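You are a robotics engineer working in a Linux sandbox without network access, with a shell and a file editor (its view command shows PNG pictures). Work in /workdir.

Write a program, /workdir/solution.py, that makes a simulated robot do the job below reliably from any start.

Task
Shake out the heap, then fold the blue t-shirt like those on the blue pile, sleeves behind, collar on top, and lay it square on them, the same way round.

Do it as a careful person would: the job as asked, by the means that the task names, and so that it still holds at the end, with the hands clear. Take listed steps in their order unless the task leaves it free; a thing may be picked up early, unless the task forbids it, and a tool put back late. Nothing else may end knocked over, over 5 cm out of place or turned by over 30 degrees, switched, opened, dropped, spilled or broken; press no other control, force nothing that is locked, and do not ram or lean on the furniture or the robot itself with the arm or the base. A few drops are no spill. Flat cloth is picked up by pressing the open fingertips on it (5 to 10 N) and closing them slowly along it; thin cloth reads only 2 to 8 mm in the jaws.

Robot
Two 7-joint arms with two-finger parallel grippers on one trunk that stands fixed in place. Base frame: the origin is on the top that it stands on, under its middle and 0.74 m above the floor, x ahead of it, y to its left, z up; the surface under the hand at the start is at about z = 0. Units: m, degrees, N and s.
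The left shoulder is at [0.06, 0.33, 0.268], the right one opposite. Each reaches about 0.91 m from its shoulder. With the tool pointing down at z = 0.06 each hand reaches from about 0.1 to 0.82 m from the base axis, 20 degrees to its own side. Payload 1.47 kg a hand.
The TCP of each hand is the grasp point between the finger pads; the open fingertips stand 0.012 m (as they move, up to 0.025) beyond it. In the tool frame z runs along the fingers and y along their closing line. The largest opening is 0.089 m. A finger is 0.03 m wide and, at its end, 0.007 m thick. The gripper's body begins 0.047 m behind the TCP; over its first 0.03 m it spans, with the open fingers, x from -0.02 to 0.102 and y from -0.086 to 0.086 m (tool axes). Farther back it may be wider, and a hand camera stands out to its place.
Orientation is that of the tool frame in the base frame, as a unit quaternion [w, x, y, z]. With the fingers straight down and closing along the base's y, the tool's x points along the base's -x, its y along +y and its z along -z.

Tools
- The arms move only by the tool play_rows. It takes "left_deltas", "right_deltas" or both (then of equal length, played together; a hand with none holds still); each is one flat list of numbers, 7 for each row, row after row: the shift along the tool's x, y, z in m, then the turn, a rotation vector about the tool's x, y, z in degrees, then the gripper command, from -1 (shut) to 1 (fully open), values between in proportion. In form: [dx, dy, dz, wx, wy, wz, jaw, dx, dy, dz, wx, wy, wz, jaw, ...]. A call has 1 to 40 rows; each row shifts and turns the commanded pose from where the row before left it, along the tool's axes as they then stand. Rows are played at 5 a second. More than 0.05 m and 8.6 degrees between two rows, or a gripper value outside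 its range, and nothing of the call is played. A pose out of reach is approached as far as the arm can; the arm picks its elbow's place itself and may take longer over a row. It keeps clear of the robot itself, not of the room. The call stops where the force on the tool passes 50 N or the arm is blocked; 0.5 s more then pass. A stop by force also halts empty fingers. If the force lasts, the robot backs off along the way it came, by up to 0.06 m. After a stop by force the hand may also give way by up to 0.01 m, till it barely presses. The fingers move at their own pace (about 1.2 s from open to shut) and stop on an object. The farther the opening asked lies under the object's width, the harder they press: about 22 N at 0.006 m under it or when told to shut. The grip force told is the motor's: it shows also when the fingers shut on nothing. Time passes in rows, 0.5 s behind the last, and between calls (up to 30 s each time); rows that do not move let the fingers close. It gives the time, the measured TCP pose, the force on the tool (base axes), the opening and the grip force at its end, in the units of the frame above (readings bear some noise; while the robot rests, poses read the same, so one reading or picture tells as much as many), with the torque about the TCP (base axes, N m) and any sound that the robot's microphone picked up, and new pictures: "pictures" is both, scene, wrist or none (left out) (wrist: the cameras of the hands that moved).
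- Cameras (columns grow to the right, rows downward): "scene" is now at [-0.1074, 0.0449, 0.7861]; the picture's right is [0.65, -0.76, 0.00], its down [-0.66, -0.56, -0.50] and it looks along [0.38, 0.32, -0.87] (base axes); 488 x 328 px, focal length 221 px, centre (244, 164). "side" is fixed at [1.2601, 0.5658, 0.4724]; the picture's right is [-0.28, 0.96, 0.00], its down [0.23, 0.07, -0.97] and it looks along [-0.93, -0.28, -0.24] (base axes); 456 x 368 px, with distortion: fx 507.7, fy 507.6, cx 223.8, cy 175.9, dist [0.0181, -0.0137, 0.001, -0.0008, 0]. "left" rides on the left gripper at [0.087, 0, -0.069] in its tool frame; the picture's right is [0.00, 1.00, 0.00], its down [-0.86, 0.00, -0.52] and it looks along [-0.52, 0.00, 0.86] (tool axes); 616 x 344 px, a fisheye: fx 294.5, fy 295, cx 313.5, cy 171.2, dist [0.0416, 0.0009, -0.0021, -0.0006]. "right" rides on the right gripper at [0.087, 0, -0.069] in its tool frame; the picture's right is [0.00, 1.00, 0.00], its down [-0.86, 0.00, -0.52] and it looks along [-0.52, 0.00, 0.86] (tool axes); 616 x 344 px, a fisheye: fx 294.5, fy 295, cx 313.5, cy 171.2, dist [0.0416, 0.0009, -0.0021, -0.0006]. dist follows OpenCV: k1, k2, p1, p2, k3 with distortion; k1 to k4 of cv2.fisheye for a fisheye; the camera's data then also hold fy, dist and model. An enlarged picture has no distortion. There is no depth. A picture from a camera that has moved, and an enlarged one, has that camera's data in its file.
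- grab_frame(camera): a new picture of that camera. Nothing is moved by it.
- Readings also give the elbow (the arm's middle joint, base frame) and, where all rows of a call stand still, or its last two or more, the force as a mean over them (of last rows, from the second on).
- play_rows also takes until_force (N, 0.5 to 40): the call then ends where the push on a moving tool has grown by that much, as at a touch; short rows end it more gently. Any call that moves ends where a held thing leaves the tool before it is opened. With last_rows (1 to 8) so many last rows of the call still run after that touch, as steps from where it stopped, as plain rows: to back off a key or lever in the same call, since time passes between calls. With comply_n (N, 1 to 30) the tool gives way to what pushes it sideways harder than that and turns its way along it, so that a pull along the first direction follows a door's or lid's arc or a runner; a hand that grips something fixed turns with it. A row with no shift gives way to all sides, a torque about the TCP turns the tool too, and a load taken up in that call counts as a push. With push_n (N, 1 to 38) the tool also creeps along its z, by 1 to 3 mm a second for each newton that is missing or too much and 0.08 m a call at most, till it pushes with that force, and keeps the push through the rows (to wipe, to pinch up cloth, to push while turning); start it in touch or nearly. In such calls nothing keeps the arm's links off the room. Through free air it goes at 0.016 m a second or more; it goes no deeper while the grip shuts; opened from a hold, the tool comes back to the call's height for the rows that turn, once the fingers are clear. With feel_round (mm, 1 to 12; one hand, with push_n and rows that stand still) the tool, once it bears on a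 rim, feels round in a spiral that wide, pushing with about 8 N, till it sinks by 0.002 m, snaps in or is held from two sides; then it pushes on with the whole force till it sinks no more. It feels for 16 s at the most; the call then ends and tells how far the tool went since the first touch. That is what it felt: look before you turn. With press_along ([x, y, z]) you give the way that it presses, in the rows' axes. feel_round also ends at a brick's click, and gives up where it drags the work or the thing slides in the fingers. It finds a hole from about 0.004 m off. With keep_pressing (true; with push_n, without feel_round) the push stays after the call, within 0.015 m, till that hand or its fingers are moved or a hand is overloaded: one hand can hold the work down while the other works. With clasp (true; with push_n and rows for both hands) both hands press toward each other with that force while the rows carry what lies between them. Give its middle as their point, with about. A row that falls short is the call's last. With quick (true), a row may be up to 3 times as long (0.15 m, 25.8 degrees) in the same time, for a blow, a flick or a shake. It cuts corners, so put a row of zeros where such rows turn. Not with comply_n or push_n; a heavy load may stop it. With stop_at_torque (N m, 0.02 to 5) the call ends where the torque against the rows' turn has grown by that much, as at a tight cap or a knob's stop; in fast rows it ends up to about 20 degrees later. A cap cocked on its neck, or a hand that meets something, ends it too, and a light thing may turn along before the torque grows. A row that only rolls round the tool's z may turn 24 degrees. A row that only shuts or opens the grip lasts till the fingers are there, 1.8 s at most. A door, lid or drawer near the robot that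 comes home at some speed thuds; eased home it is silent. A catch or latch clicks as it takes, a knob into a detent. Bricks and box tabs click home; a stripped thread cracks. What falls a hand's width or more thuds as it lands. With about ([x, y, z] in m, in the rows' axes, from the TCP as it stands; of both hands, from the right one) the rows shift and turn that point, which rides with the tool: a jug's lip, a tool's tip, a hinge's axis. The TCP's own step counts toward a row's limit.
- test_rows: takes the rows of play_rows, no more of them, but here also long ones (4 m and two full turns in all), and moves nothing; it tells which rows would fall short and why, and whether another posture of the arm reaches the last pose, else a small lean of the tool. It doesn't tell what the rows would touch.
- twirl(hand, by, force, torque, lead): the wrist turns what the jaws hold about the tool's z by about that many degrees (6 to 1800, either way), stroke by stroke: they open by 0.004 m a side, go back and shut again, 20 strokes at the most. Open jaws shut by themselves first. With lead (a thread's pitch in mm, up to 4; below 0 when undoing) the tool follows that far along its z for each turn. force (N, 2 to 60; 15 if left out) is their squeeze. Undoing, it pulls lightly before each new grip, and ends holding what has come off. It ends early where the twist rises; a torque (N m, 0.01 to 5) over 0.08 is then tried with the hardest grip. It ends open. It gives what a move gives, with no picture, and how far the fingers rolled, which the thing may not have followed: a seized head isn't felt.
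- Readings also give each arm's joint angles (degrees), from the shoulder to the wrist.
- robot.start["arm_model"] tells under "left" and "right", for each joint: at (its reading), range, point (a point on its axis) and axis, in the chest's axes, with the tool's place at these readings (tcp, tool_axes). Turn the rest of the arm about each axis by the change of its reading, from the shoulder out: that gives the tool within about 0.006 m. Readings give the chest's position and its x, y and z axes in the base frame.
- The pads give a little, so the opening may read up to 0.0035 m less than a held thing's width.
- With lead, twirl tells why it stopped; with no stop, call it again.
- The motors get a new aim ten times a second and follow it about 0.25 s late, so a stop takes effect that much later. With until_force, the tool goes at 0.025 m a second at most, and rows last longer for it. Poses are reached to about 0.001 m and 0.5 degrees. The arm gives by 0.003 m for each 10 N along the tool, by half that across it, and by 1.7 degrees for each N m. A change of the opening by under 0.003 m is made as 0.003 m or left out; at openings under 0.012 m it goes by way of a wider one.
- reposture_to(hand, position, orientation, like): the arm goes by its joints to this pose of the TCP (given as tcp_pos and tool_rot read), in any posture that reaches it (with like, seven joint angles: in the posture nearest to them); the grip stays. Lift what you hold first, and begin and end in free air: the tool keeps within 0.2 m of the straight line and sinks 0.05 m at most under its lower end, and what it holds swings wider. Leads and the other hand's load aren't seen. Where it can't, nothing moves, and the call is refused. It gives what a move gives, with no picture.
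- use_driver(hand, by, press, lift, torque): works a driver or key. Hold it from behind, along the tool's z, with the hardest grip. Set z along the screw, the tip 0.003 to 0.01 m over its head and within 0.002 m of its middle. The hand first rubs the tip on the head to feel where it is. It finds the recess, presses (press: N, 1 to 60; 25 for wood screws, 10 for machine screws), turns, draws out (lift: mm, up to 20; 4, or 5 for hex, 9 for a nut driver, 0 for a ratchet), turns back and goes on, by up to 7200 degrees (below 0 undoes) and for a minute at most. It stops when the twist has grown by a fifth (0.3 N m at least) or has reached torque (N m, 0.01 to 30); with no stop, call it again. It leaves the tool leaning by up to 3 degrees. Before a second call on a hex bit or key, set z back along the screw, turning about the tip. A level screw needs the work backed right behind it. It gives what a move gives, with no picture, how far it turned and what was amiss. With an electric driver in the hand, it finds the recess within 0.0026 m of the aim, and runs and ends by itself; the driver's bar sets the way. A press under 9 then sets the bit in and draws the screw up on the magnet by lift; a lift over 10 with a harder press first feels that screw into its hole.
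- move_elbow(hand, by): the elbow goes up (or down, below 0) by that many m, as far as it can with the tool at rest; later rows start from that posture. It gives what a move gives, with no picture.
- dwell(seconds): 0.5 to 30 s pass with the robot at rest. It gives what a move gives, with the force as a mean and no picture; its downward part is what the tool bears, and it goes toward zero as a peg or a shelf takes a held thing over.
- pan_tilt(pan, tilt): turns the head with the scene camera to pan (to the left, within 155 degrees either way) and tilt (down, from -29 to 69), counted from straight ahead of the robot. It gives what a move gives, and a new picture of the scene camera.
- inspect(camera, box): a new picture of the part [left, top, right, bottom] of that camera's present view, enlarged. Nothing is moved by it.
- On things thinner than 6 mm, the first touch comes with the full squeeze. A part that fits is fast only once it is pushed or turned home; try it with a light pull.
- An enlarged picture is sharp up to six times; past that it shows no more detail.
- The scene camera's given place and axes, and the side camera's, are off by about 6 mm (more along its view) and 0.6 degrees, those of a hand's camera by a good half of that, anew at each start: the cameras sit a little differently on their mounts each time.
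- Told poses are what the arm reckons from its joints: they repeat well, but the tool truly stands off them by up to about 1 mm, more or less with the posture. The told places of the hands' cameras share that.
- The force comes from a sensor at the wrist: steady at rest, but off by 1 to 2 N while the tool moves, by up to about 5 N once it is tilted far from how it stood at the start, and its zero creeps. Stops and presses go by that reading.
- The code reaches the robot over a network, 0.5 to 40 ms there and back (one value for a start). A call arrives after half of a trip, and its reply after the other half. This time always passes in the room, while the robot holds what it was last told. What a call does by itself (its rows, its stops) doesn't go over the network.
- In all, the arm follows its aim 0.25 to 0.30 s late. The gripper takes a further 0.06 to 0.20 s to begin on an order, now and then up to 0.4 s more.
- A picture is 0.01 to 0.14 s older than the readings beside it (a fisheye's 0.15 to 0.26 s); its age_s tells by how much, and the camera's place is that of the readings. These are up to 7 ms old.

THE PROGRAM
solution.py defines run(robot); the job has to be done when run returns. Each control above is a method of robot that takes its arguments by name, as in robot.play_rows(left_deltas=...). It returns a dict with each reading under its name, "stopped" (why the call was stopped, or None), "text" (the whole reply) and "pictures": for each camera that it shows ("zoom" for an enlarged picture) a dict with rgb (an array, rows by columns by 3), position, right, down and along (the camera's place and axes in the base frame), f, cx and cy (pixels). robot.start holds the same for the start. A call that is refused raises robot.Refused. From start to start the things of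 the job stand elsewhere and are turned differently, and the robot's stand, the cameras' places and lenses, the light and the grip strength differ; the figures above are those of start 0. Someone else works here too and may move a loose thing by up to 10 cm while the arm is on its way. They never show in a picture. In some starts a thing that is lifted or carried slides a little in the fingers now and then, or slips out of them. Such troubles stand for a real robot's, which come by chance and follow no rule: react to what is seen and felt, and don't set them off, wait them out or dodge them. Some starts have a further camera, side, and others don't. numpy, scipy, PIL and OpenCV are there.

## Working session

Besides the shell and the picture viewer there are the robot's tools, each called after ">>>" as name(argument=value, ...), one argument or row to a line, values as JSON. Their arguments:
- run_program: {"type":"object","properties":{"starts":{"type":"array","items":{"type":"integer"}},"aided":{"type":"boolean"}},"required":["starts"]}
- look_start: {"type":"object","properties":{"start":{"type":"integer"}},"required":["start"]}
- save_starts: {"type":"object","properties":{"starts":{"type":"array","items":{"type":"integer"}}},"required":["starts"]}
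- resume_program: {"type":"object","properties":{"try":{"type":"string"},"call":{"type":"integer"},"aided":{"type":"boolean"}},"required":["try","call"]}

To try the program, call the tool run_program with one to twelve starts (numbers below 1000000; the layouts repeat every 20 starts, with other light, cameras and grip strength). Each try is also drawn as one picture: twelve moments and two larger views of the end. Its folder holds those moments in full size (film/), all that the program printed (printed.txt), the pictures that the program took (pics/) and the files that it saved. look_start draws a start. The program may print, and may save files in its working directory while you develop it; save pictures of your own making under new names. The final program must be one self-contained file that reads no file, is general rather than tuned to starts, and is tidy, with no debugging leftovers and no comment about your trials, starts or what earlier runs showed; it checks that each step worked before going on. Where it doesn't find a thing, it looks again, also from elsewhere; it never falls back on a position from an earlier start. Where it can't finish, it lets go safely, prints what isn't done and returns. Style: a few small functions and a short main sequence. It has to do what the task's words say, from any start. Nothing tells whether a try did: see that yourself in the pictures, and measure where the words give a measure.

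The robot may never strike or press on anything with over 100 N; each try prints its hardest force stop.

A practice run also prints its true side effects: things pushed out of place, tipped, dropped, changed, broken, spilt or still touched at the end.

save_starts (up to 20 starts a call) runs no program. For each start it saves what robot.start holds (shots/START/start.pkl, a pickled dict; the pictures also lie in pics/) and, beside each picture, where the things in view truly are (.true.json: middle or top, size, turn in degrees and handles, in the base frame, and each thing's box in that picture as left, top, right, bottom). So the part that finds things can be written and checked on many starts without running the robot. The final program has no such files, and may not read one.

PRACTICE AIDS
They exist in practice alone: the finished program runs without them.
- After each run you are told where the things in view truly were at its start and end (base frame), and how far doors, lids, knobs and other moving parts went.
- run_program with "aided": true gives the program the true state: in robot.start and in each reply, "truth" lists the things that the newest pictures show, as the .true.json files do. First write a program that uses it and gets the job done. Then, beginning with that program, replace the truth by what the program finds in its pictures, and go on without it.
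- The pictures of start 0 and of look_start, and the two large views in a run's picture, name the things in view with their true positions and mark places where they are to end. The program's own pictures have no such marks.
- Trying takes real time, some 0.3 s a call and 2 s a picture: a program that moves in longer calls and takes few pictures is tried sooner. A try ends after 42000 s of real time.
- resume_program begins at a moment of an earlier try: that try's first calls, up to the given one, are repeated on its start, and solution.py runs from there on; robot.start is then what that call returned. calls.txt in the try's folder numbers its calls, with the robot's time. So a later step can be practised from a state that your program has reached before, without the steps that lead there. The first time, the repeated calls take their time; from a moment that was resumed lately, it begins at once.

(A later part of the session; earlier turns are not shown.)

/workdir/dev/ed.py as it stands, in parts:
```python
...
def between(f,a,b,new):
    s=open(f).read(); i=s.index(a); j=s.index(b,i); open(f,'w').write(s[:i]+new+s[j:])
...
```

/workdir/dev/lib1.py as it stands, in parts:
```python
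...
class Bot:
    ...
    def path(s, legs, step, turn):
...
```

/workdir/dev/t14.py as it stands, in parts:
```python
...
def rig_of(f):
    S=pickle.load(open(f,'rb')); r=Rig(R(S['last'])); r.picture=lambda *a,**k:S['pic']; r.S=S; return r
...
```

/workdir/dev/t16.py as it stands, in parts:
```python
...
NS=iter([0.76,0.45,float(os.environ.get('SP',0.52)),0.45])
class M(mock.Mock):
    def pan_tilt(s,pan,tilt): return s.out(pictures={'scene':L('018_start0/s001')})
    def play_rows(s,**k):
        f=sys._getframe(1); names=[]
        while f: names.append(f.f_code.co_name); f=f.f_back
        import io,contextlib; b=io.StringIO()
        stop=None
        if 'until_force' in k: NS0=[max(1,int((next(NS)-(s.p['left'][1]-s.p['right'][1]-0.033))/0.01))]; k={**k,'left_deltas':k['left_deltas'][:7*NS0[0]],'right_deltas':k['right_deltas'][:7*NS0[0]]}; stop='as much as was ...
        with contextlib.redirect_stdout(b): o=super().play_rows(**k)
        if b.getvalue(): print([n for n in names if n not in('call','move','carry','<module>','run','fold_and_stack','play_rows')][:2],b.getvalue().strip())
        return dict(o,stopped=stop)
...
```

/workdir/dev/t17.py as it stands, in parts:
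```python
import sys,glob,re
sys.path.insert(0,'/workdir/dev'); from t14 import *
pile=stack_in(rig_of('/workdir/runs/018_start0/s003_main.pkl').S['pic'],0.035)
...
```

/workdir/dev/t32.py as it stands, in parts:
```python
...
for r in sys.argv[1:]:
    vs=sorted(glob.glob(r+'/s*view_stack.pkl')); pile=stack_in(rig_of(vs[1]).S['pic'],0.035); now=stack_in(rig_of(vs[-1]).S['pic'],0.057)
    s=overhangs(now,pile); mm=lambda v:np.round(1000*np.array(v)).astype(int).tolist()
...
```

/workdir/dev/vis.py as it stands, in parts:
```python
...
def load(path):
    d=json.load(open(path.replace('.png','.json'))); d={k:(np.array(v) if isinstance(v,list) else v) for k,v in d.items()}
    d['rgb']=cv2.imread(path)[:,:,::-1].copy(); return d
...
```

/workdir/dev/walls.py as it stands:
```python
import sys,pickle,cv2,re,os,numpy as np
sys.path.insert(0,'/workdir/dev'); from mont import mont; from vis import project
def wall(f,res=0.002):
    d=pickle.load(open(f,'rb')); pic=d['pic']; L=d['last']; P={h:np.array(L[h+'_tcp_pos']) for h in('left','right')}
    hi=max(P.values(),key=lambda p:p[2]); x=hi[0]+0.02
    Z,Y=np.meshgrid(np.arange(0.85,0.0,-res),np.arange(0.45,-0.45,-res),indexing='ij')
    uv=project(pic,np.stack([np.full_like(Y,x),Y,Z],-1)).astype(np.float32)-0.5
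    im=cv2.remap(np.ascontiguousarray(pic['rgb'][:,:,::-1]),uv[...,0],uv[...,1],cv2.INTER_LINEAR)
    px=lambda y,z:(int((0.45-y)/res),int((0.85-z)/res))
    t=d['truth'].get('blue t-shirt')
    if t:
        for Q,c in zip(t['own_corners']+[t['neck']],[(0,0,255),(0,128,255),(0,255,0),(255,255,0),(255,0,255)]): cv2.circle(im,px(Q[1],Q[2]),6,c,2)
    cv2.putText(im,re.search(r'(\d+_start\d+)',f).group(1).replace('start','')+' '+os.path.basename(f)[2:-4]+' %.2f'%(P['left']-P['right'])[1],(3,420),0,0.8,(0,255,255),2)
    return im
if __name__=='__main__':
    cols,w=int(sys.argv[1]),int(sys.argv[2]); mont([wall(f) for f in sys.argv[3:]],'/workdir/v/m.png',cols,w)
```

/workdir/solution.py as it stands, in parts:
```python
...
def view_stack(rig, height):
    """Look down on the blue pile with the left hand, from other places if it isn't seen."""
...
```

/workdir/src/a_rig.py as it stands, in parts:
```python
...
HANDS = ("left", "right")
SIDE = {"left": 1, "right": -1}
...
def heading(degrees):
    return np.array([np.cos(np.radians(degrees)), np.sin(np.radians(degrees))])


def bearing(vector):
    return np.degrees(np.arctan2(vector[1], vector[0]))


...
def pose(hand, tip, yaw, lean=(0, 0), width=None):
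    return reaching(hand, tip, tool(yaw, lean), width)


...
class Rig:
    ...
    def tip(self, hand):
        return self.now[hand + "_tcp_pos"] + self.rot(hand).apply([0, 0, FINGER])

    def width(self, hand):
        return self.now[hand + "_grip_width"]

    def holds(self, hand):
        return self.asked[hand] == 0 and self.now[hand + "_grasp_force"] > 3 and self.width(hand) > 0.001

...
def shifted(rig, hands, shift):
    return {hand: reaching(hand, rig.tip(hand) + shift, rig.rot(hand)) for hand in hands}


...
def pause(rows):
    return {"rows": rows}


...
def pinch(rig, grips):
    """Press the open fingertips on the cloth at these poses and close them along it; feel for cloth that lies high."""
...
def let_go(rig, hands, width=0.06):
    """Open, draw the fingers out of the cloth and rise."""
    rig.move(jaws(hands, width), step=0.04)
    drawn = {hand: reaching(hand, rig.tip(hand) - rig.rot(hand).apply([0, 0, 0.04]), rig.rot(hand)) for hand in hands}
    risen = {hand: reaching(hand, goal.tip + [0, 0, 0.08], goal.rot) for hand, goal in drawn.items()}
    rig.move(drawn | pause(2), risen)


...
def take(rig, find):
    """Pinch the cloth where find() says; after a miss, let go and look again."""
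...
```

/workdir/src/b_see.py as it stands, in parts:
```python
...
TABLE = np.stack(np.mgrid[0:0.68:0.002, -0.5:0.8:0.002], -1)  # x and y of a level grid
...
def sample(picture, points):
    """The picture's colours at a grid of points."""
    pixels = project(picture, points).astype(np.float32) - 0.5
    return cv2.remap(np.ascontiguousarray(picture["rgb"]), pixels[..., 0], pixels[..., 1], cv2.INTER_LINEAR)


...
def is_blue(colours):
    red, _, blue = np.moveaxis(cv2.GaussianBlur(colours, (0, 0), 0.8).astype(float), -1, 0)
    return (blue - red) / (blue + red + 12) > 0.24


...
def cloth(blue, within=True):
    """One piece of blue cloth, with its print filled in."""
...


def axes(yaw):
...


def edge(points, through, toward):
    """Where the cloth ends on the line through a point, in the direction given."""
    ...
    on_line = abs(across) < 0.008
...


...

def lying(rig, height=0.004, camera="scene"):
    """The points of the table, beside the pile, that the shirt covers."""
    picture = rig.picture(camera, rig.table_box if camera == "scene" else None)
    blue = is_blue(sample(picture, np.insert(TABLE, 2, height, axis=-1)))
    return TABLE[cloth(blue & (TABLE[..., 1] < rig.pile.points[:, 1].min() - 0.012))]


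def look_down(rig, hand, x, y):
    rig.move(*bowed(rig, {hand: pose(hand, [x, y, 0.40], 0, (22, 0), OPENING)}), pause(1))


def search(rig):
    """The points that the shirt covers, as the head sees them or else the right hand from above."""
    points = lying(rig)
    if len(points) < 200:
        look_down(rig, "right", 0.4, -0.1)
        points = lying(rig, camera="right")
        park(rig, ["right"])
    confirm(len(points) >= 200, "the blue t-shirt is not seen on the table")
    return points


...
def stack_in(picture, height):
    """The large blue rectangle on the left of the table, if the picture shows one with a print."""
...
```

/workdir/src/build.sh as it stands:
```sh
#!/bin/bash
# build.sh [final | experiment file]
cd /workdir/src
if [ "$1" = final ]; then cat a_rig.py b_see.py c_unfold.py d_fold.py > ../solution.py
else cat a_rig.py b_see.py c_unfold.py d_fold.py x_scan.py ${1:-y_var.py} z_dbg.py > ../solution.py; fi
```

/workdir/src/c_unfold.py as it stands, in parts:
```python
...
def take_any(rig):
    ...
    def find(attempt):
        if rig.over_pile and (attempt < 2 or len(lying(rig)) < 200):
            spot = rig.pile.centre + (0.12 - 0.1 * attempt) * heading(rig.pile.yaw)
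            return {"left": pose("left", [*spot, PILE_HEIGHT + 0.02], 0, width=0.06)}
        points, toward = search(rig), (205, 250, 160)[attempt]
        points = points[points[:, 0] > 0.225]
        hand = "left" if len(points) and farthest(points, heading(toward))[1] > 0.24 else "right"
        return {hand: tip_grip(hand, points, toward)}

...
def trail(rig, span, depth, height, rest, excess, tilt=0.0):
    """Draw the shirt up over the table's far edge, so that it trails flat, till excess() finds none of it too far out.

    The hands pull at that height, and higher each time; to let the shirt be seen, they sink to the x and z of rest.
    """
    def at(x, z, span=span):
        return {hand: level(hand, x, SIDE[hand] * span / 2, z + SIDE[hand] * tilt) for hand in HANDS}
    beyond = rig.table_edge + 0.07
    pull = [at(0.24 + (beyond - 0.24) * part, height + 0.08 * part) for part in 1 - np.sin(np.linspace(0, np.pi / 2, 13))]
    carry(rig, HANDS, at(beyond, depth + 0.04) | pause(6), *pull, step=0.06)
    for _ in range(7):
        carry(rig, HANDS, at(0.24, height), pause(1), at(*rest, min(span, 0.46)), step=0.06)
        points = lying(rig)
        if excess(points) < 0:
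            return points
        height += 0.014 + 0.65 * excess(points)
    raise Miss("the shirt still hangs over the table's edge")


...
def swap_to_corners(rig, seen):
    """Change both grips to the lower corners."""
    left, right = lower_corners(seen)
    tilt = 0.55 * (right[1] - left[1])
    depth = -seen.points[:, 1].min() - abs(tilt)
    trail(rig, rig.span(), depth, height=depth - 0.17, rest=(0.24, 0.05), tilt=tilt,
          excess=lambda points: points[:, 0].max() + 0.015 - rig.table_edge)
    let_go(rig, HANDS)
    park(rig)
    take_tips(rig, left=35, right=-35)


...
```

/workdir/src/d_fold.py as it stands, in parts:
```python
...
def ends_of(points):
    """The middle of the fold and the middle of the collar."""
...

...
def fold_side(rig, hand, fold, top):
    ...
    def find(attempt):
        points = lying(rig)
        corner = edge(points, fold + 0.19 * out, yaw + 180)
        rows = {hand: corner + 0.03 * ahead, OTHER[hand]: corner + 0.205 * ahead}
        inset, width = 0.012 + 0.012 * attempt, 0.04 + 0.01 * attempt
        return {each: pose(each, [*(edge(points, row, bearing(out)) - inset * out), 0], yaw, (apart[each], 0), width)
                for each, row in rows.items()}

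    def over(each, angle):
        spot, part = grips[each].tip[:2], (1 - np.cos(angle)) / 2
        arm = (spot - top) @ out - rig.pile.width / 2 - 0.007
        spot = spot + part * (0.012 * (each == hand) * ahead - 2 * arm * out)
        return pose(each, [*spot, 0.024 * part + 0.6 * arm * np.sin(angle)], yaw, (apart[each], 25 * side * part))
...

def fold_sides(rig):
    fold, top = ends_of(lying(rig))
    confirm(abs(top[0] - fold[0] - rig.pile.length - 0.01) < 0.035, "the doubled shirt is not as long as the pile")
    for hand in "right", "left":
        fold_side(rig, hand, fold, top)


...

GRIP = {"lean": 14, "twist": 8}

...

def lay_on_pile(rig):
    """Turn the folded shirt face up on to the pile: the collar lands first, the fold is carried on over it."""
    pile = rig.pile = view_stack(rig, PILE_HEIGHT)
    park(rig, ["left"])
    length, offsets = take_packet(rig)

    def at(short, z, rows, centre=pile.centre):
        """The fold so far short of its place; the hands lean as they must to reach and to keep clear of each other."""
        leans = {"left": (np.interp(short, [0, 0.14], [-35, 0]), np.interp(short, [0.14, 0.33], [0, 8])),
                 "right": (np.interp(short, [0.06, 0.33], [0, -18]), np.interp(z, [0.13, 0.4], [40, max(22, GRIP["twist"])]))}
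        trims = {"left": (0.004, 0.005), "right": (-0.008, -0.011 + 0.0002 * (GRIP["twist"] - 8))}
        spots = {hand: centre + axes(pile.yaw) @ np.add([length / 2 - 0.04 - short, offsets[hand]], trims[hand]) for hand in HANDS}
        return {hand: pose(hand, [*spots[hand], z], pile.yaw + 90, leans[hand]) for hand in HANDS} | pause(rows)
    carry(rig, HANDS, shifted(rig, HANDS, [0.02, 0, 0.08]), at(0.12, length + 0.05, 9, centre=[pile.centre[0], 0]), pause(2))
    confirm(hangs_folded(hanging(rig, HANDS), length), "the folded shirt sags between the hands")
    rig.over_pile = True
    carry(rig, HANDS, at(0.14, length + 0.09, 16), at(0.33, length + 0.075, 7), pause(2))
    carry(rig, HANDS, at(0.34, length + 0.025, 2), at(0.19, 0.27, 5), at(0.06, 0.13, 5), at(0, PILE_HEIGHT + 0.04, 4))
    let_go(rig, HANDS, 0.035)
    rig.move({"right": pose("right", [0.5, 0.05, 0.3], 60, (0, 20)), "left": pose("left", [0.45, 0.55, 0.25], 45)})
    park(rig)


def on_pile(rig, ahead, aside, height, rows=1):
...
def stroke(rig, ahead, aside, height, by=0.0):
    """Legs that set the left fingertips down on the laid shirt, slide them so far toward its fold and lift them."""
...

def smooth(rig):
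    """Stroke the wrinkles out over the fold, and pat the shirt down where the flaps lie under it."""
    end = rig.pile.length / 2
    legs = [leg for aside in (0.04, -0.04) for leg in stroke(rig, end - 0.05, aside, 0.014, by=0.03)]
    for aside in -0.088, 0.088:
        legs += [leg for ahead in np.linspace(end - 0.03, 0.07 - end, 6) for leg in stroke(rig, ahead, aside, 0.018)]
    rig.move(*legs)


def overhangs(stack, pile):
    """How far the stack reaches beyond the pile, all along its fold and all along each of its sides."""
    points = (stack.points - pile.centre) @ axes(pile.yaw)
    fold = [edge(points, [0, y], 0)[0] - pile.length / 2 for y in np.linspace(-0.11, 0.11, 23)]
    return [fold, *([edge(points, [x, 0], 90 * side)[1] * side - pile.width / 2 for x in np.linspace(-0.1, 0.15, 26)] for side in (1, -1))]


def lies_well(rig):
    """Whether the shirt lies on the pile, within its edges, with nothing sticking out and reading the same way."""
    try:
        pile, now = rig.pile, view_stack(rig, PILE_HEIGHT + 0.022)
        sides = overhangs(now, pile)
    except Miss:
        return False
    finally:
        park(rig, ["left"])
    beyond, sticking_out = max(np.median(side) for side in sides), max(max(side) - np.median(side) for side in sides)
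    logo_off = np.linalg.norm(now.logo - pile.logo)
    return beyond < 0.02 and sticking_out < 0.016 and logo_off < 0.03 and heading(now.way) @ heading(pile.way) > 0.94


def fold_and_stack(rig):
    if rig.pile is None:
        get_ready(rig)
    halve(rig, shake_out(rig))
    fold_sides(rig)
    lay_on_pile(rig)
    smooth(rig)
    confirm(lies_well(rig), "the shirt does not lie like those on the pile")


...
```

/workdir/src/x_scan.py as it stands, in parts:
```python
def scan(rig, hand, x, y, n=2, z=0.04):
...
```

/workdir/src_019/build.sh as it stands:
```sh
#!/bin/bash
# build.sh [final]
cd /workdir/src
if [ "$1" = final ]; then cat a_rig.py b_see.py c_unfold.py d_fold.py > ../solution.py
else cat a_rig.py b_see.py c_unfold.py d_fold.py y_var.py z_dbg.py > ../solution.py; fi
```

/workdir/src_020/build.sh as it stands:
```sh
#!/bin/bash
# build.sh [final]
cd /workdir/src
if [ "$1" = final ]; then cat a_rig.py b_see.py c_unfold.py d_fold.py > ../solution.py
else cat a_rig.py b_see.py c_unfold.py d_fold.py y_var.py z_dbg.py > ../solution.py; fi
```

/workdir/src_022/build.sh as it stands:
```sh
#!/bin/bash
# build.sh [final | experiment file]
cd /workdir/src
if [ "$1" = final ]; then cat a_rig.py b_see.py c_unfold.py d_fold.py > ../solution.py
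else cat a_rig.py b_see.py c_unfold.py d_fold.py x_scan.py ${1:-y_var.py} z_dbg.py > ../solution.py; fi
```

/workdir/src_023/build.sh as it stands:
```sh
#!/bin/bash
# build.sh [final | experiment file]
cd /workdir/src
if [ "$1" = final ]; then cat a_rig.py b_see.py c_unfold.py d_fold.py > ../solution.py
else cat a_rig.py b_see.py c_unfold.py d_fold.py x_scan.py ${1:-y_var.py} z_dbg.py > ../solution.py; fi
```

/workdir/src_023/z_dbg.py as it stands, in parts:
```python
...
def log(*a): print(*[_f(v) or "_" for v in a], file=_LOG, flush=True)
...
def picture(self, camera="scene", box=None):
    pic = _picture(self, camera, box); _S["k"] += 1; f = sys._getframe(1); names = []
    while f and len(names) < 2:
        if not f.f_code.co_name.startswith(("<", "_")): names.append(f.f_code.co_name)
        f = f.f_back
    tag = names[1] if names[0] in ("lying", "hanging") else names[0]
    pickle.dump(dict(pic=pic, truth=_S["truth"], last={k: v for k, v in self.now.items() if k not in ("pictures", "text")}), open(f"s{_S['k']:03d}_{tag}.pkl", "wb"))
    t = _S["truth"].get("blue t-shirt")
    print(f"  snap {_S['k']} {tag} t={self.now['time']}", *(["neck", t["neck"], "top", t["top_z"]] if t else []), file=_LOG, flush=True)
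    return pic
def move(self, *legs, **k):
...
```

View /workdir/v/m.png

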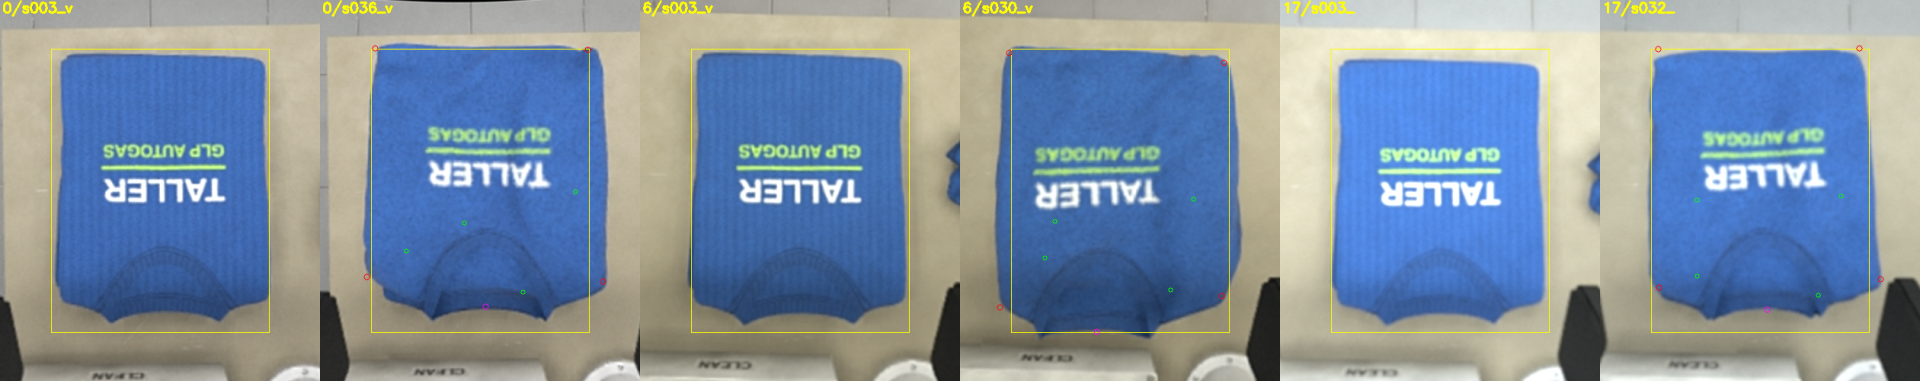

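```bash
cd /workdir && cat dev/t14.py | head -30; cat > dev/t33.py <<'E'
"""half widths of the packet on the table (about the collar axis) and on the pile"""
import sys,glob; sys.path.insert(0,'/workdir/dev')
from t14 import *
import t17
mm=lambda v:np.round(1000*np.array(v)).astype(int).tolist()
for r in sys.argv[1:]:
    fs=sorted(glob.glob(r+'/s*.pkl')); A=[f for f in fs if 'fold_sides' in f]
    if not A: continue
    later=fs[fs.index(A[-1]):]; finds=[f for f in later if 'find' in f]; vs=[f for f in later if 'view_stack' in f]
    if len(vs)<2: continue
    pile=stack_in(rig_of(vs[0]).S['pic'],0.035); now=stack_in(rig_of(vs[-1]).S['pic'],0.057)
    def pts(f,h=0.004):
        rig=rig_of(f); rig.pile=pile; return lying(rig,h)
    P0=pts(A[-1]); fold,top=ends_of(P0); yaw=bearing(top-fold)
    loc=lambda P:(P-top)@axes(yaw); L=np.linalg.norm(top-fold)
    prof=lambda P,xs:[[edge(P,np.array([x,0]),90*s)[1]*s for x in xs] for s in(1,-1)]
    xs=[-L+0.03,-L+0.11,-L+0.205,-L+0.28]
    a=prof(loc(P0),xs); b=prof(loc(pts(finds[-1],0.008)),xs)
    Q=(now.points-pile.centre)@axes(pile.yaw); c=np.array(prof(Q,[0.145,0.065,-0.03,-0.105]))
    print(r[-8:],'L',mm(L),'open',mm(a[0]),mm(a[1]),'| folded',mm(b[0]),mm(b[1]),'w',mm(np.sum(b,0)),'| pile w',mm(c.sum(0)),'mid',mm((c[0]-c[1])/2))
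E
python dev/t33.py runs/024_* runs/023_*
```

```text
import sys,pickle,glob,numpy as np
sys.path.insert(0,'/workdir/dev')
exec(''.join(open(f'/workdir/src/{n}.py').read() for n in('a_rig','b_see','c_unfold','d_fold')))
class R:
    def __init__(s,last): s.start=last
def rig_of(f):
    S=pickle.load(open(f,'rb')); r=Rig(R(S['last'])); r.picture=lambda *a,**k:S['pic']; r.S=S; return r
r3=lambda v:np.round(v,3).tolist()
if __name__=='__main__':
  for d in sorted(glob.glob('/workdir/runs/018_*')):
    r=rig_of(d+'/s003_main.pkl'); t=r.S['truth']['folded blue t-shirt']; s=stack_in(r.S['pic'],0.035)
    print(d[-7:],r3(s.centre-t['centre'][:2]),round(s.yaw-t['yaw']+90,1),r3([s.length,s.width]),r3((s.logo-s.centre)@axes(s.yaw)),round((s.way-s.yaw)%360,1),r3(far_edge(rig_of(d+'/s005_main.pkl').S['pic'])))
  for f in sorted(glob.glob('/workdir/runs/007_*/*spread.pkl')):
    r=rig_of(f); r.pile=s; r.table_edge=0.6; z=r.tip('left')[2]
    points,printed=hanging(r,HANDS); lowest=farthest(points,[0,-1]); corners={h:farthest(points,[0.6*SIDE[h],-1]) for h in HANDS}
    blue=is_blue(sample(r.S['pic'],np.insert(WALL,0,r.tip('left')[0],axis=-1))); m=np.zeros(blue.shape,bool); m[tuple(np.round((points-WALL[0,0])/0.004).astype(int).T)]=1
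    span=(r.now['left_tcp_pos'][1]-r.now['right_tcp_pos'][1])/0.93
    print(f[18:-11],kind_of_hold(span,z-lowest[1],lowest,corners),r3([span,r.span(),z-lowest[1],lowest[0]]),r3(corners['left']-corners['right']),(m&~blue).sum())
4_start0 L 367 open [248, 258, 295, 261] [246, 267, 291, 252] | folded [148, 156, 152, 149] [139, 146, 143, 140] w [287, 302, 295, 289] | pile w [296, 306, 310, 306] mid [-7, -5, -3, -5]
4_start1 L 373 open [245, 242, 273, 276] [244, 265, 297, 268] | folded [140, 148, 147, 144] [134, 135, 135, 130] w [274, 282, 282, 274] | pile w [271, 275, 286, 280] mid [0, 0, -7, -8]
_start17 L 364 open [248, 277, 341, 261] [248, 255, 262, 247] | folded [137, 140, 145, 148] [138, 143, 138, 133] w [275, 283, 283, 281] | pile w [276, 280, 290, 296] mid [0, -3, -5, -9]
4_start2 L 376 open [245, 241, 276, 265] [246, 281, 289, 247] | folded [145, 149, 148, 148] [137, 148, 153, 157] w [282, 297, 301, 305] | pile w [302, 310, 317, 298] mid [-11, -9, -11, -8]
4_start3 L 365 open [245, 266, 282, 280] [241, 251, 285, 245] | folded [145, 143, 135, 132] [120, 135, 143, 141] w [265, 278, 278, 273] | pile w [269, 276, 285, 295] mid [1, -12, -20, -19]
4_start4 L 353 open [256, 259, 296, 270] [233, 234, 263, 229] | folded [137, 148, 151, 149] [123, 134, 138, 138] w [260, 282, 289, 287] | pile w [260, 277, 285, 285] mid [2, 5, 9, 11]
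4_start6 L 367 open [266, 252, 275, 289] [228, 242, 275, 257] | folded [147, 144, 141, 138] [133, 140, 142, 141] w [280, 284, 283, 279] | pile w [294, 304, 310, 306] mid [1, -1, 0, -1]
4_start7 L 349 open [248, 241, 277, 286] [238, 251, 266, 272] | folded [143, 150, 152, 153] [122, 128, 130, 133] w [264, 278, 283, 286] | pile w [272, 291, 297, 294] mid [-2, -2, -5, -5]
4_start9 L 365 open [244, 254, 289, 263] [243, 237, 259, 269] | folded [149, 154, 154, 151] [134, 147, 149, 152] w [283, 301, 302, 302] | pile w [297, 309, 320, 307] mid [-2, -5, -4, -6]
start101 L 361 open [236, 248, 281, 259] [236, 248, 277, 247] | folded [146, 150, 147, 143] [130, 132, 133, 129] w [276, 282, 280, 272] | pile w [284, 278, 283, 284] mid [-11, -3, -5, -8]
start102 L 366 open [235, 241, 270, 258] [231, 269, 270, 252] | folded [147, 147, 150, 148] [135, 135, 132, 130] w [282, 282, 282, 278] | pile w [290, 328, 344, 290] mid [-15, -19, -15, 9]
start103 L 372 open [244, 246, 262, 262] [234, 251, 293, 259] | folded [148, 152, 146, 145] [129, 139, 137, 138] w [277, 290, 283, 283] | pile w [289, 294, 311, 297] mid [-6, -5, -10, -2]
start104 L 370 open [238, 239, 252, 255] [238, 253, 295, 259] | folded [148, 149, 148, 145] [136, 141, 145, 145] w [284, 290, 292, 290] | pile w [291, 289, 298, 292] mid [-3, -1, -3, -6]
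start105 L 363 open [248, 245, 264, 256] [245, 246, 264, 261] | folded [139, 145, 143, 138] [124, 136, 142, 143] w [263, 281, 285, 281] | pile w [274, 268, 278, 282] mid [-12, -13, -12, -10]
start106 L 357 open [222, 237, 260, 242] [228, 255, 290, 224] | folded [144, 151, 148, 148] [126, 131, 135, 138] w [270, 282, 282, 286] | pile w [298, 292, 286, 268] mid [-2, 0, 0, 0]
start108 L 366 open [249, 248, 285, 270] [242, 262, 268, 254] | folded [143, 150, 150, 144] [125, 132, 126, 123] w [268, 282, 276, 267] | pile w [268, 268, 282, 274] mid [-3, -1, -3, -2]
start110 L 355 open [243, 260, 292, 257] [242, 244, 272, 221] | folded [147, 152, 150, 150] [141, 146, 144, 149] w [288, 298, 294, 298] | pile w [290, 303, 283, 282] mid [-5, 0, 10, 9]
start115 L 360 open [253, 268, 296, 271] [238, 258, 296, 247] | folded [139, 146, 149, 151] [138, 143, 135, 120] w [277, 288, 283, 271] | pile w [286, 284, 296, 300] mid [-7, -3, -2, 5]
```

```bash
cd /workdir && grep -H "^take_packet" runs/02[234]_*/log.txt | sed 's/runs.//; s/.log.txt:take_packet//' | cut -c1-110; python - <<'E'
import glob,pickle
for f in sorted(glob.glob('runs/024_*/s*_lay_on_pile.pkl')):
    x=pickle.load(open(f,'rb'))['last']; print(f[5:17],[ (x[h+'_grip_width'],x[h+'_grasp_force']) for h in('left','right')])
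E
grep -h "force" runs/024_start{3,6,0}/log.txt | awk 'NF==5' | tail -20
```

```text
022_start81 t=257.1 w=0.0088,0.0071 ->(0.364,(0.098,-0.097)) packet=(0.364,-0.002)
022_start83 t=217.9 w=0.0047,0.0073 ->(0.366,(0.104,-0.106)) packet=(0.366,0.003)
022_start84 t=182.0 w=0.0072,0.0065 ->(0.348,(0.114,-0.114)) packet=(0.348,0.003)
023_start101 t=209.4 w=0.008,0.0084 ->(0.357,(0.100,-0.104)) packet=(0.357,0.006)
023_start102 t=193.4 w=0.006,0.0047 ->(0.364,(0.115,-0.116)) packet=(0.364,0.007)
023_start103 t=217.2 w=0.0088,0.0077 ->(0.365,(0.110,-0.112)) packet=(0.365,-0.005)
023_start104 t=190.1 w=0.0067,0.0071 ->(0.366,(0.113,-0.114)) packet=(0.366,0.016)
023_start105 t=205.7 w=0.008,0.0088 ->(0.355,(0.094,-0.094)) packet=(0.355,-0.011)
023_start106 t=296.0 w=0.0087,0.0087 ->(0.353,(0.108,-0.107)) packet=(0.353,-0.005)
023_start108 t=187.7 w=0.0077,0.0088 ->(0.363,(0.108,-0.108)) packet=(0.363,-0.012)
023_start110 t=207.8 w=0.0079,0.0048 ->(0.347,(0.107,-0.106)) packet=(0.347,-0.018)
023_start115 t=187.9 w=0.0042,0.008 ->(0.353,(0.101,-0.102)) packet=(0.353,-0.021)
024_start0 t=277.2 w=0.0076,0.0088 ->(0.361,(0.106,-0.107)) packet=(0.361,-0.009)
024_start1 t=207.4 w=0.0076,0.0079 ->(0.371,(0.104,-0.104)) packet=(0.371,0.002)
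024_start17 t=187.5 w=0.008,0.0077 ->(0.360,(0.102,-0.102)) packet=(0.360,-0.005)
024_start2 t=180.3 w=0.0072,0.008 ->(0.376,(0.107,-0.107)) packet=(0.376,0.012)
024_start3 t=244.5 w=0.0065,0.0067 ->(0.356,(0.102,-0.098)) packet=(0.356,0.001)
024_start4 t=199.0 w=0.0081,0.0081 ->(0.351,(0.096,-0.096)) packet=(0.351,-0.032)
024_start6 t=176.0 w=0.0075,0.0065 ->(0.363,(0.105,-0.107)) packet=(0.363,-0.012)
024_start7 t=222.0 w=0.008,0.0083 ->(0.341,(0.098,-0.098)) packet=(0.341,0.000)
024_start9 t=220.0 w=0.0067,0.008 ->(0.358,(0.109,-0.110)) packet=(0.358,-0.026)
024_start0/s [(0.0076, 14.6), (0.0084, 20.9)]
024_start1/s [(0.0065, 23.6), (0.0072, 22.0)]
024_start17/ [(0.0077, 20.4), (0.0073, 23.6)]
024_start2/s [(0.0068, 23.4), (0.0076, 22.0)]
024_start3/s [(0.0031, 26.6), (0.0065, 20.6)]
024_start4/s [(0.0072, 23.5), (0.0069, 16.7)]
024_start6/s [(0.0073, 24.9), (0.004, 28.0)]
024_start7/s [(0.0071, 17.5), (0.0077, 14.9)]
024_start9/s [(0.0063, 15.6), (0.0071, 17.8)]
  force 0.004 8.200 0.007 3.900
  force 0.005 10.000 0.007 3.400
  force 0.010 0.600 0.012 0.100
  force 0.007 8.200 0.008 8.700
  force 0.001 0.100 0.001 0.800
  force 0.002 2.300 0.003 2.700
  force 0.008 4.200 0.005 7.400
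  force 0.006 2.500 0.005 9.200
  force 0.005 7.800 0.007 7.700
  force 0.006 10.900 0.007 7.500
  force 0.011 0.500 0.011 0.700
  force 0.011 7.200 0.009 7.900
  force 0.001 0.400 0.000 1.900
  force 0.002 3.500 0.002 4.300
  force 0.010 2.400 0.005 7.300
  force 0.008 0.800 0.005 8.500
  force 0.005 7.600 0.008 1.300
  force 0.005 8.700 0.007 1.100
  force 0.014 -0.500 0.013 0.400
  force 0.007 6.600 0.008 8.100
```

```bash
cd /workdir && cat dev/t29.py; python dev/walls.py 5 370 runs/024_start{0,3,6,17,1,4,7,2,9}/s*lay_on_pile.pkl
```

```text
import sys,glob,pickle,cv2,numpy as np
sys.path.insert(0,'/workdir/dev'); from mont import mont; import vis
ims=[]
for r in sys.argv[1:]:
    for f in sorted(glob.glob(r+'/s*packet.pkl')):
        d=pickle.load(open(f,'rb')); pic=d['pic']
        if pic['position'][0]<1: continue
        c=(np.array(d['last']['left_tcp_pos'])+d['last']['right_tcp_pos'])/2
        Z,Y=np.meshgrid(np.arange(c[2]+0.05,c[2]-0.42,-0.001),np.arange(c[1]-0.22,c[1]+0.22,0.001),indexing='ij')
        uv=vis.project(pic,np.stack([0*Y+c[0],Y,Z],-1)).astype(np.float32)-0.5
        im=cv2.remap(np.ascontiguousarray(pic['rgb'][:,:,::-1]),uv[...,0],uv[...,1],cv2.INTER_CUBIC).astype(float)
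        b=im[...,0]-im[...,2]>40; m=np.median(im[b].mean(-1)); im=np.clip((im-m)*1.8+135,0,255).astype(np.uint8)
        cv2.putText(im,f.split('start')[1][:8],(3,16),0,0.6,(0,0,255),2); ims.append(im)
mont(ims,'/workdir/v/m.png',4,440)
```

View /workdir/v/m.png

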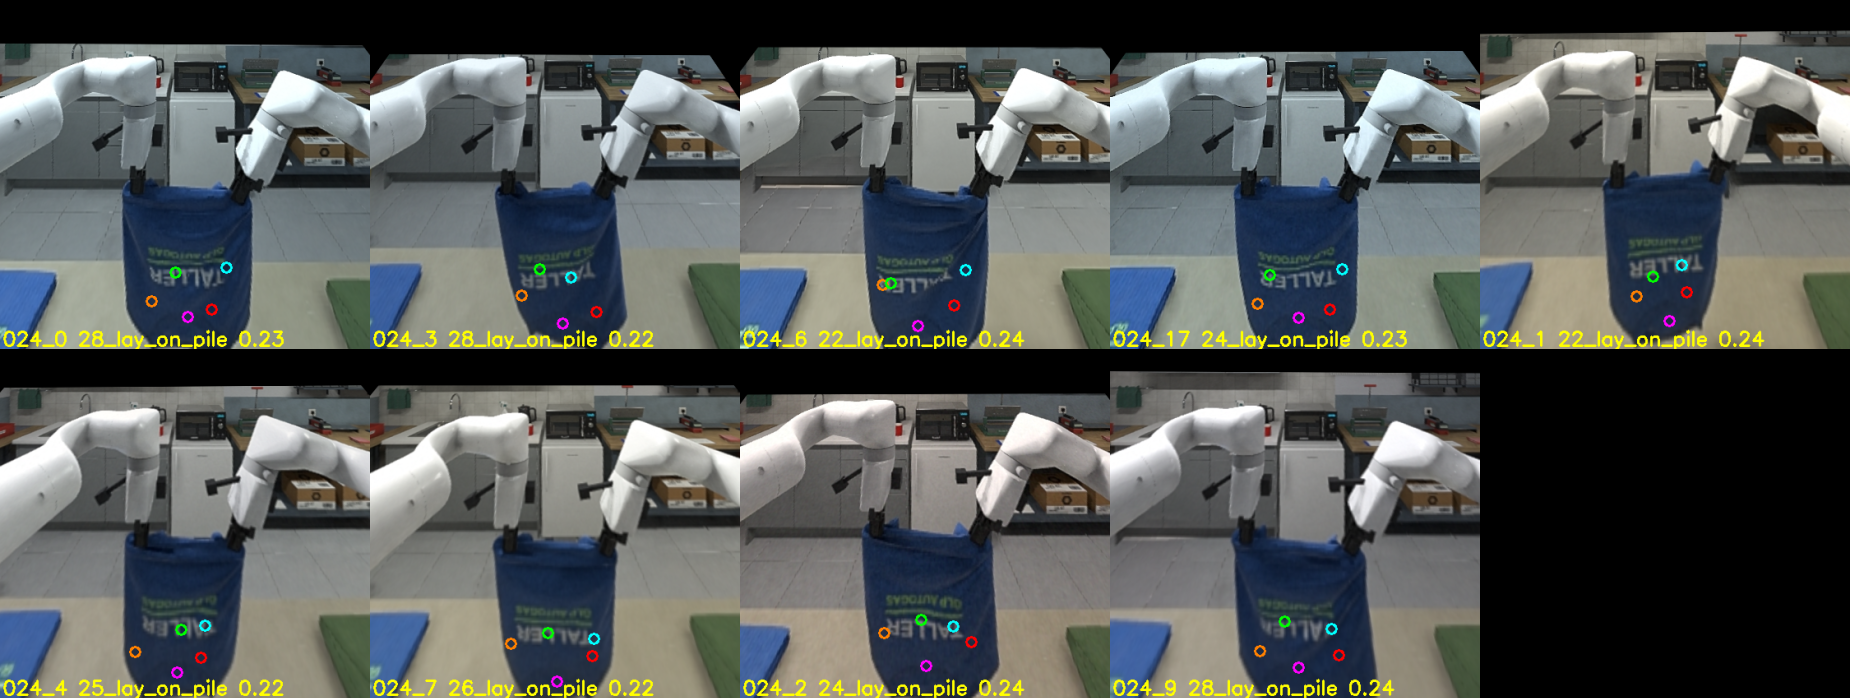

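```bash
cd /workdir && cp -r src src_024 && cat > /tmp/e.py <<'E'
import sys; sys.path.insert(0,'/workdir/dev'); from ed import *
sub(A,'''self.asked[hand] == 0 and self.now[hand + "_grasp_force"] > 3 and self.width(hand) > 0.001''','''self.asked[hand] == 0 and 0.001 < self.width(hand) < 0.025''')
between(B,'def lying(','def look_down','''def covered(rig, height=0.004, camera="scene"):
    """The points of the table, beside the pile, that blue cloth covers."""
    picture = rig.picture(camera, rig.table_box if camera == "scene" else None)
    blue = is_blue(sample(picture, np.insert(TABLE, 2, height, axis=-1)))
    return TABLE[cloth(blue & (TABLE[..., 1] < rig.pile.points[:, 1].min() - 0.02))]


def lying(rig, height=0.004):
    points = covered(rig, height)
    confirm(len(points) >= 200, "the shirt is not seen on the table")
    return points


''')
sub(B,'''    points = lying(rig)
    if len(points) < 200:''','''    points = covered(rig)
    if len(points) < 200:''')
sub(B,'points = lying(rig, camera="right")','points = covered(rig, camera="right")')
sub(C,'len(lying(rig)) < 200','len(covered(rig)) < 200')
sub(C,'points = points[points[:, 0] > 0.225]','points = points[(points[:, 0] > 0.225) & (points[:, 1] > -0.33)]')
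sub(C,'def at(x, z, span=span):','def at(x, z, span=span, tilt=tilt):')
sub(C,'at(*rest, min(span, 0.46))','at(*rest, min(span, 0.46), 0)')
sub(C,'tilt = 0.55 * (right[1] - left[1])','tilt = np.clip(0.55 * (right[1] - left[1]), -0.1, 0.1)')
sub(C,'depth = -seen.points[:, 1].min() - abs(tilt)','depth = max(-seen.points[:, 1].min() - abs(tilt), 0.35)')
sub(D,'rig.pile.width / 2 - 0.007','rig.pile.width / 2 - 0.002')
sub(D,'rig.pile.length - 0.01) < 0.035','rig.pile.length - 0.01) < 0.025')
between(D,'GRIP = {','def lay_on_pile','''def breadth(points, through):
    return edge(points, through, 90)[1] - edge(points, through, -90)[1]


def firm_up(rig, grips):
    """Lift a little; a hand that then holds too few layers pinches again."""
    for _ in range(2):
        carry(rig, HANDS, shifted(rig, HANDS, [0, 0, 0.03]), pause(3))
        thin = [hand for hand in HANDS if rig.width(hand) < 0.0055]
        if not thin:
            return
        rig.move(shifted(rig, HANDS, [0, 0, -0.022]) | pause(2))
        let_go(rig, thin, 0.04)
        pinch(rig, {hand: grips[hand] for hand in thin})


def take_packet(rig):
    """Take the folded shirt by its fold, through the flaps; tell its length and each hand's offset from its middle.

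    The right hand pinches aslant, to make up for how it has to lean when it reaches over to the pile.
    """
    def find(attempt):
        points = lying(rig, 0.01)
        fold, top = ends_of(points)
        confirm(abs(breadth(points, (fold + top) / 2) - rig.pile.width) < 0.028, "the folded shirt is not as wide as the pile")
        packet.update(length=top[0] - fold[0], middle=fold[1])
        sides = {hand: edge(points, fold + [0.04, 0], 90 * SIDE[hand]) for hand in HANDS}
        return {hand: pose(hand, [*(edge(points, side - [0, 0.032 * SIDE[hand]], 180) + [0.019, 0]), 0.008],
                           yaws[hand], 8 * heading(yaws[hand] - 90), 0.052) for hand, side in sides.items()}
    packet, yaws = {}, {"left": 82, "right": 120}
    firm_up(rig, take(rig, find))
    return packet["length"], {hand: rig.tip(hand)[1] - packet["middle"] for hand in HANDS}


def hangs_folded(seen, length):
    """Whether the fold runs taut between the hands, with the print facing the robot under it."""
    top, bottom = (edge(seen.points, [0, 0], toward)[1] for toward in (90, -90))
    return top > -0.025 and abs(bottom + length - 0.01) < 0.06 and len(seen.logo) > 50


''')
sub(D,'[40, max(22, GRIP["twist"])]','[40, 30]')
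sub(D,'''trims = {"left": (0.004, 0.005), "right": (-0.008, -0.011 + 0.0002 * (GRIP["twist"] - 8))}''','''trims = {"left": (0.003, 0.008), "right": (-0.008, -0.004)}''')
sub(D,'shifted(rig, HANDS, [0.02, 0, 0.08])','shifted(rig, HANDS, [0.02, 0, 0.05])')
between(D,'def smooth(','def overhangs','''def smooth(rig):
    """Stroke the wrinkles out over the fold, and pat the shirt down where the flaps lie under it."""
    end = rig.pile.length / 2
    strokes = [(end - 0.05, aside, 0.014, 0.03) for aside in (0.04, -0.04)]
    strokes += [(end - 0.04, aside, 0.026, 0.025) for aside in (0.09, -0.09)]
    strokes += [(ahead, aside, 0.018) for aside in (-0.085, 0.085) for ahead in np.linspace(end - 0.03, 0.07 - end, 6)]
    rig.move(*[leg for each in strokes for leg in stroke(rig, *each)])


''')
between(D,'    beyond, sticking_out =','def fold_and_stack','''    fold, left, right = (np.median(side) for side in sides)
    sticking_out = max(max(side) - np.median(side) for side in sides)
    logo_off = (now.logo - pile.logo) @ axes(pile.yaw) - [0.008, 0]
    return (max(fold, left, right) < 0.019 and left + right < 0.025 and sticking_out < 0.015
            and max(abs(logo_off)) < 0.022 and abs((now.way - pile.way + 180) % 360 - 180) < 7)


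''')
E
python /tmp/e.py && cat > src/y_var.py <<'E'

TRACE = "dangle spread take_packet firm_up trail swap_to_lowest swap_to_corners ends_of lies_well get_ready pinch halve fold_sides far_edge hangs_folded take_any breadth"
CAP = 300
class Done(Exception): pass
_dangle, _check, _confirm, _get_ready, _swap, _carry = dangle, lies_well, confirm, get_ready, swap_to_lowest, carry
def get_ready(rig):
    _get_ready(rig); log("PILE", *rig.pile[1:], rig.camera_error)
def dangle(rig, hand):
    if rig.now["time"] > CAP - 110: raise Done
    return _dangle(rig, hand)
def swap_to_lowest(rig, seen):
    if rig.now["time"] > CAP - 60: raise Done
    return _swap(rig, seen)
def confirm(fact, otherwise):
    if not fact:
        who = sys._getframe(2).f_code.co_name if sys._getframe(1).f_code.co_name in ("carry", "find", "edge") else sys._getframe(1).f_code.co_name
        log("MISS", sys._getframe(1).f_code.co_name, who, otherwise, _S["rig"].now["time"], _S["rig"].width("left"), _S["rig"].width("right"))
        if " as the pile" in otherwise or "sags" in otherwise or "bunched" in otherwise: return
    _confirm(fact, otherwise)
def carry(rig, hands, *legs, **options):
    _carry(rig, hands, *legs, **options)
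    if sys._getframe(1).f_code.co_name in ("lay_on_pile", "firm_up"): log("GRIPS", str(rig.width("left")), str(rig.width("right")))
def smooth(rig):
    end = rig.pile.length / 2; c = rig.pile.centre
    def go(name, strokes):
        rig.move(*[leg for each in strokes for leg in stroke(rig, *each)]); rig.picture("left"); log("STAGE", name, _S["truth"]["blue t-shirt"]["top_z"])
    scan(rig, "left", *c, 1)
    go("A", [(end - 0.05, aside, 0.014, 0.03) for aside in (0.04, -0.04)] + [(end - 0.04, aside, 0.026, 0.025) for aside in (0.09, -0.09)])
    go("B", [(ahead, aside, 0.018) for aside in (-0.085, 0.085) for ahead in np.linspace(end - 0.03, 0.07 - end, 6)])
    scan(rig, "left", *c, 2)
    go("C", [(end - 0.004, aside, 0.016) for aside in (0.10, 0.07, -0.07, -0.10)])
    go("D", [(ahead, aside, 0.013) for aside in (-0.10, 0.10) for ahead in np.linspace(end - 0.02, 0.06 - end, 7)])
    go("E", [(ahead, aside, 0.014) for aside in (0.055, -0.055) for ahead in np.linspace(0.1 - end, end - 0.02, 6)])
    scan(rig, "left", *c, 2)
    rig.move(on_pile(rig, end - 0.02, -0.085, 0.075), pause(1))
    for z in 0.03, 0.018, 0.013, 0.009:
        rig.move(on_pile(rig, end - 0.02, -0.085, z, 2), pause(2)); log("PRESS", z, rig.tip("left")[2], rig.now["left_force"][2])
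    rig.move(on_pile(rig, end - 0.02, -0.085, 0.075), pause(1))
def lies_well(rig):
    log("CHECK", bool(_check(rig))); raise Done
E
sed -i 's/if names\[0\] in ("lying", "hanging") else names\[0\]/if names[0] in ("hanging",) else names[0]/; s/not f.f_code.co_name.startswith(("<", "_"))/not f.f_code.co_name.startswith(("<", "_", "covered", "lying"))/' src/z_dbg.py
bash src/build.sh && sed -i 's/^class M(mock.Mock):/class M(mock.Mock):/' dev/t16.py && grep -n "grip_width\|truth" dev/mock.py | head; SP=0.68 TOP=42/s011 python dev/t16.py "[0.36,0.52,2]" 2>&1 | cut -c1-220 | tail -40
```

```text
17:        s.w={h:last[h+'_grip_width'] for h in s.q}; s.start=s.out(); s.start['pictures']=last.get('pictures',{})
21:            o.update({h+'_tcp_pos':s.p[h].round(4).tolist(),h+'_tool_rot':np.roll(s.R[h].as_quat(),1).tolist(),h+'_grip_width':s.w[h],h+'_grasp_force':20.,h+'_force':[0,0,0],h+'_torque':[0,0,0],h+'_joint angles':s.q[h].tolist()})
['pinch', 'take'] call 55 t=122.3 rows 15 {'gap': (0.028, 14)} {'left': [0.42, -0.28, 0.03], 'right': [0.25, -0.24, 0.03]}
['pinch', 'take'] call 56 t=123.0 rows 1 {'gap': (0.028, 0)} {'left': [0.42, -0.28, 0.03], 'right': [0.25, -0.24, 0.03]}
['fold_side', 'fold_sides'] call 57 t=125.3 rows 9 {'gap': (0.033, 0)} {'left': [0.44, -0.05, 0.05], 'right': [0.27, -0.06, 0.05]}
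['lay_on_pile'] call 84 t=169.0 rows 25 {'gap': (0.04, 24)} {'left': [0.17, 0.62, 0.46], 'right': [0.17, 0.39, 0.46]}
Traceback (most recent call last):
  File "/workdir/dev/t16.py", line 37, in <module>
    m=M(S,pics); G['run'](m); print(m.t,m.n); print(''.join(l[:200].rstrip()+'\n' for l in open('log.txt') if not l.startswith(('  snap','pinch','  force','  short spread'))))
                 ~~~~~~~~^^^
  File "<string>", line 966, in run
  File "<string>", line 854, in run
  File "<string>", line 838, in fold_and_stack
  File "<string>", line 900, in smooth
  File "<string>", line 898, in go
KeyError: 'blue t-shirt'
```

```bash
cd /workdir && sed -i 's/_S\["truth"\]\["blue t-shirt"\]\["top_z"\]/_S["truth"].get("blue t-shirt", {}).get("top_z", 0)/' src/y_var.py && bash src/build.sh && SP=0.68 TOP=42/s011 python dev/t16.py "[0.36,0.52,2]" 2>&1 | cut -c1-200 | tail -32; python - <<'E'
import sys,glob; sys.path.insert(0,'/workdir/dev')
from t14 import *
import solution if False else None
E
cat > dev/t34.py <<'E'
"""replay the final check on saved pictures"""
import sys,glob; sys.path.insert(0,'/workdir/dev')
import t14; from t14 import *
for r in sys.argv[1:]:
    vs=sorted(glob.glob(r+'/s*view_stack.pkl'))
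    if len(vs)<3: continue
    rig=rig_of(vs[-1]); rig.pile=stack_in(rig_of(vs[-2]).S['pic'],0.035)
    t14.view_stack=lambda rig,h:stack_in(rig.S['pic'],h); t14.park=lambda *a:None
    print(r[-8:],t14.lies_well(rig),end='; ')
E
python dev/t34.py runs/024_*
```

```text
trail t=111.3 w=0.005,0.005 ->None span=0.392 depth=0.710 height=0.445 rest=(0.220,0.300) tilt=0.000 beyond=0.672 _=1
halve t=118.8 w=0.045000002,0.045000002 ->None depth=0.710 more=0.048 fold=[0.238,-0.001] span=0.412 yaw=0.000
ends_of t=118.8 w=0.045000002,0.045000002 ->([0.236,-0.015],[0.601,-0.047]) inside=[0.274,-0.028] fold=[0.236,-0.015]
fold_sides t=139.2 w=0.039999981999999996,0.039999981999999996 ->None fold=[0.236,-0.015] top=[0.601,-0.047] hand=left
ends_of t=141.2 w=0.089,0.039999981999999996 ->([0.226,-0.012],[0.589,-0.047]) inside=[0.266,-0.019] fold=[0.226,-0.012]
breadth t=141.2 w=0.089,0.039999981999999996 ->0.278 through=[0.408,-0.03]
GRIPS 0.005 0.005
GRIPS 0.005 0.005
firm_up t=160.6 w=0.005,0.005 ->None _=1 thin=(left,right)
take_packet t=160.6 w=0.005,0.005 ->(0.363,(0.102,-0.102)) packet=(0.363,-0.012) yaws=(82,120)
GRIPS 0.005 0.005
hangs_folded t=163.5 w=0.005,0.005 ->True length=0.363 top=0.012 bottom=-0.368
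GRIPS 0.005 0.005
GRIPS 0.005 0.005
TOP _
STAGE A 0
STAGE B 0
TOP _
STAGE C 0
STAGE D 0
STAGE E 0
TOP _
PRESS 0.030 0.065 0
PRESS 0.018 0.053 0
PRESS 0.013 0.048 0
PRESS 0.009 0.044 0
lies_well t=274.4 w=0.089,0.0350000065 ->False fold=-0.008 left=-0.016 right=-0.010 sticking_out=0.015 logo_off=[-0.007,0.001]
CHECK False
lies_well t=274.4 w=0.089,0.0350000065 ->None
ABORT _ 274.400
wall 23.460

4_start0 False; 4_start1 True; _start17 True; 4_start2 False; 4_start3 False; 4_start4 True; 4_start6 False; 4_start7 True; 4_start9 False;   File "<stdin>", line 3
    import solution if False else None
                    ^^
SyntaxError: invalid syntax
```

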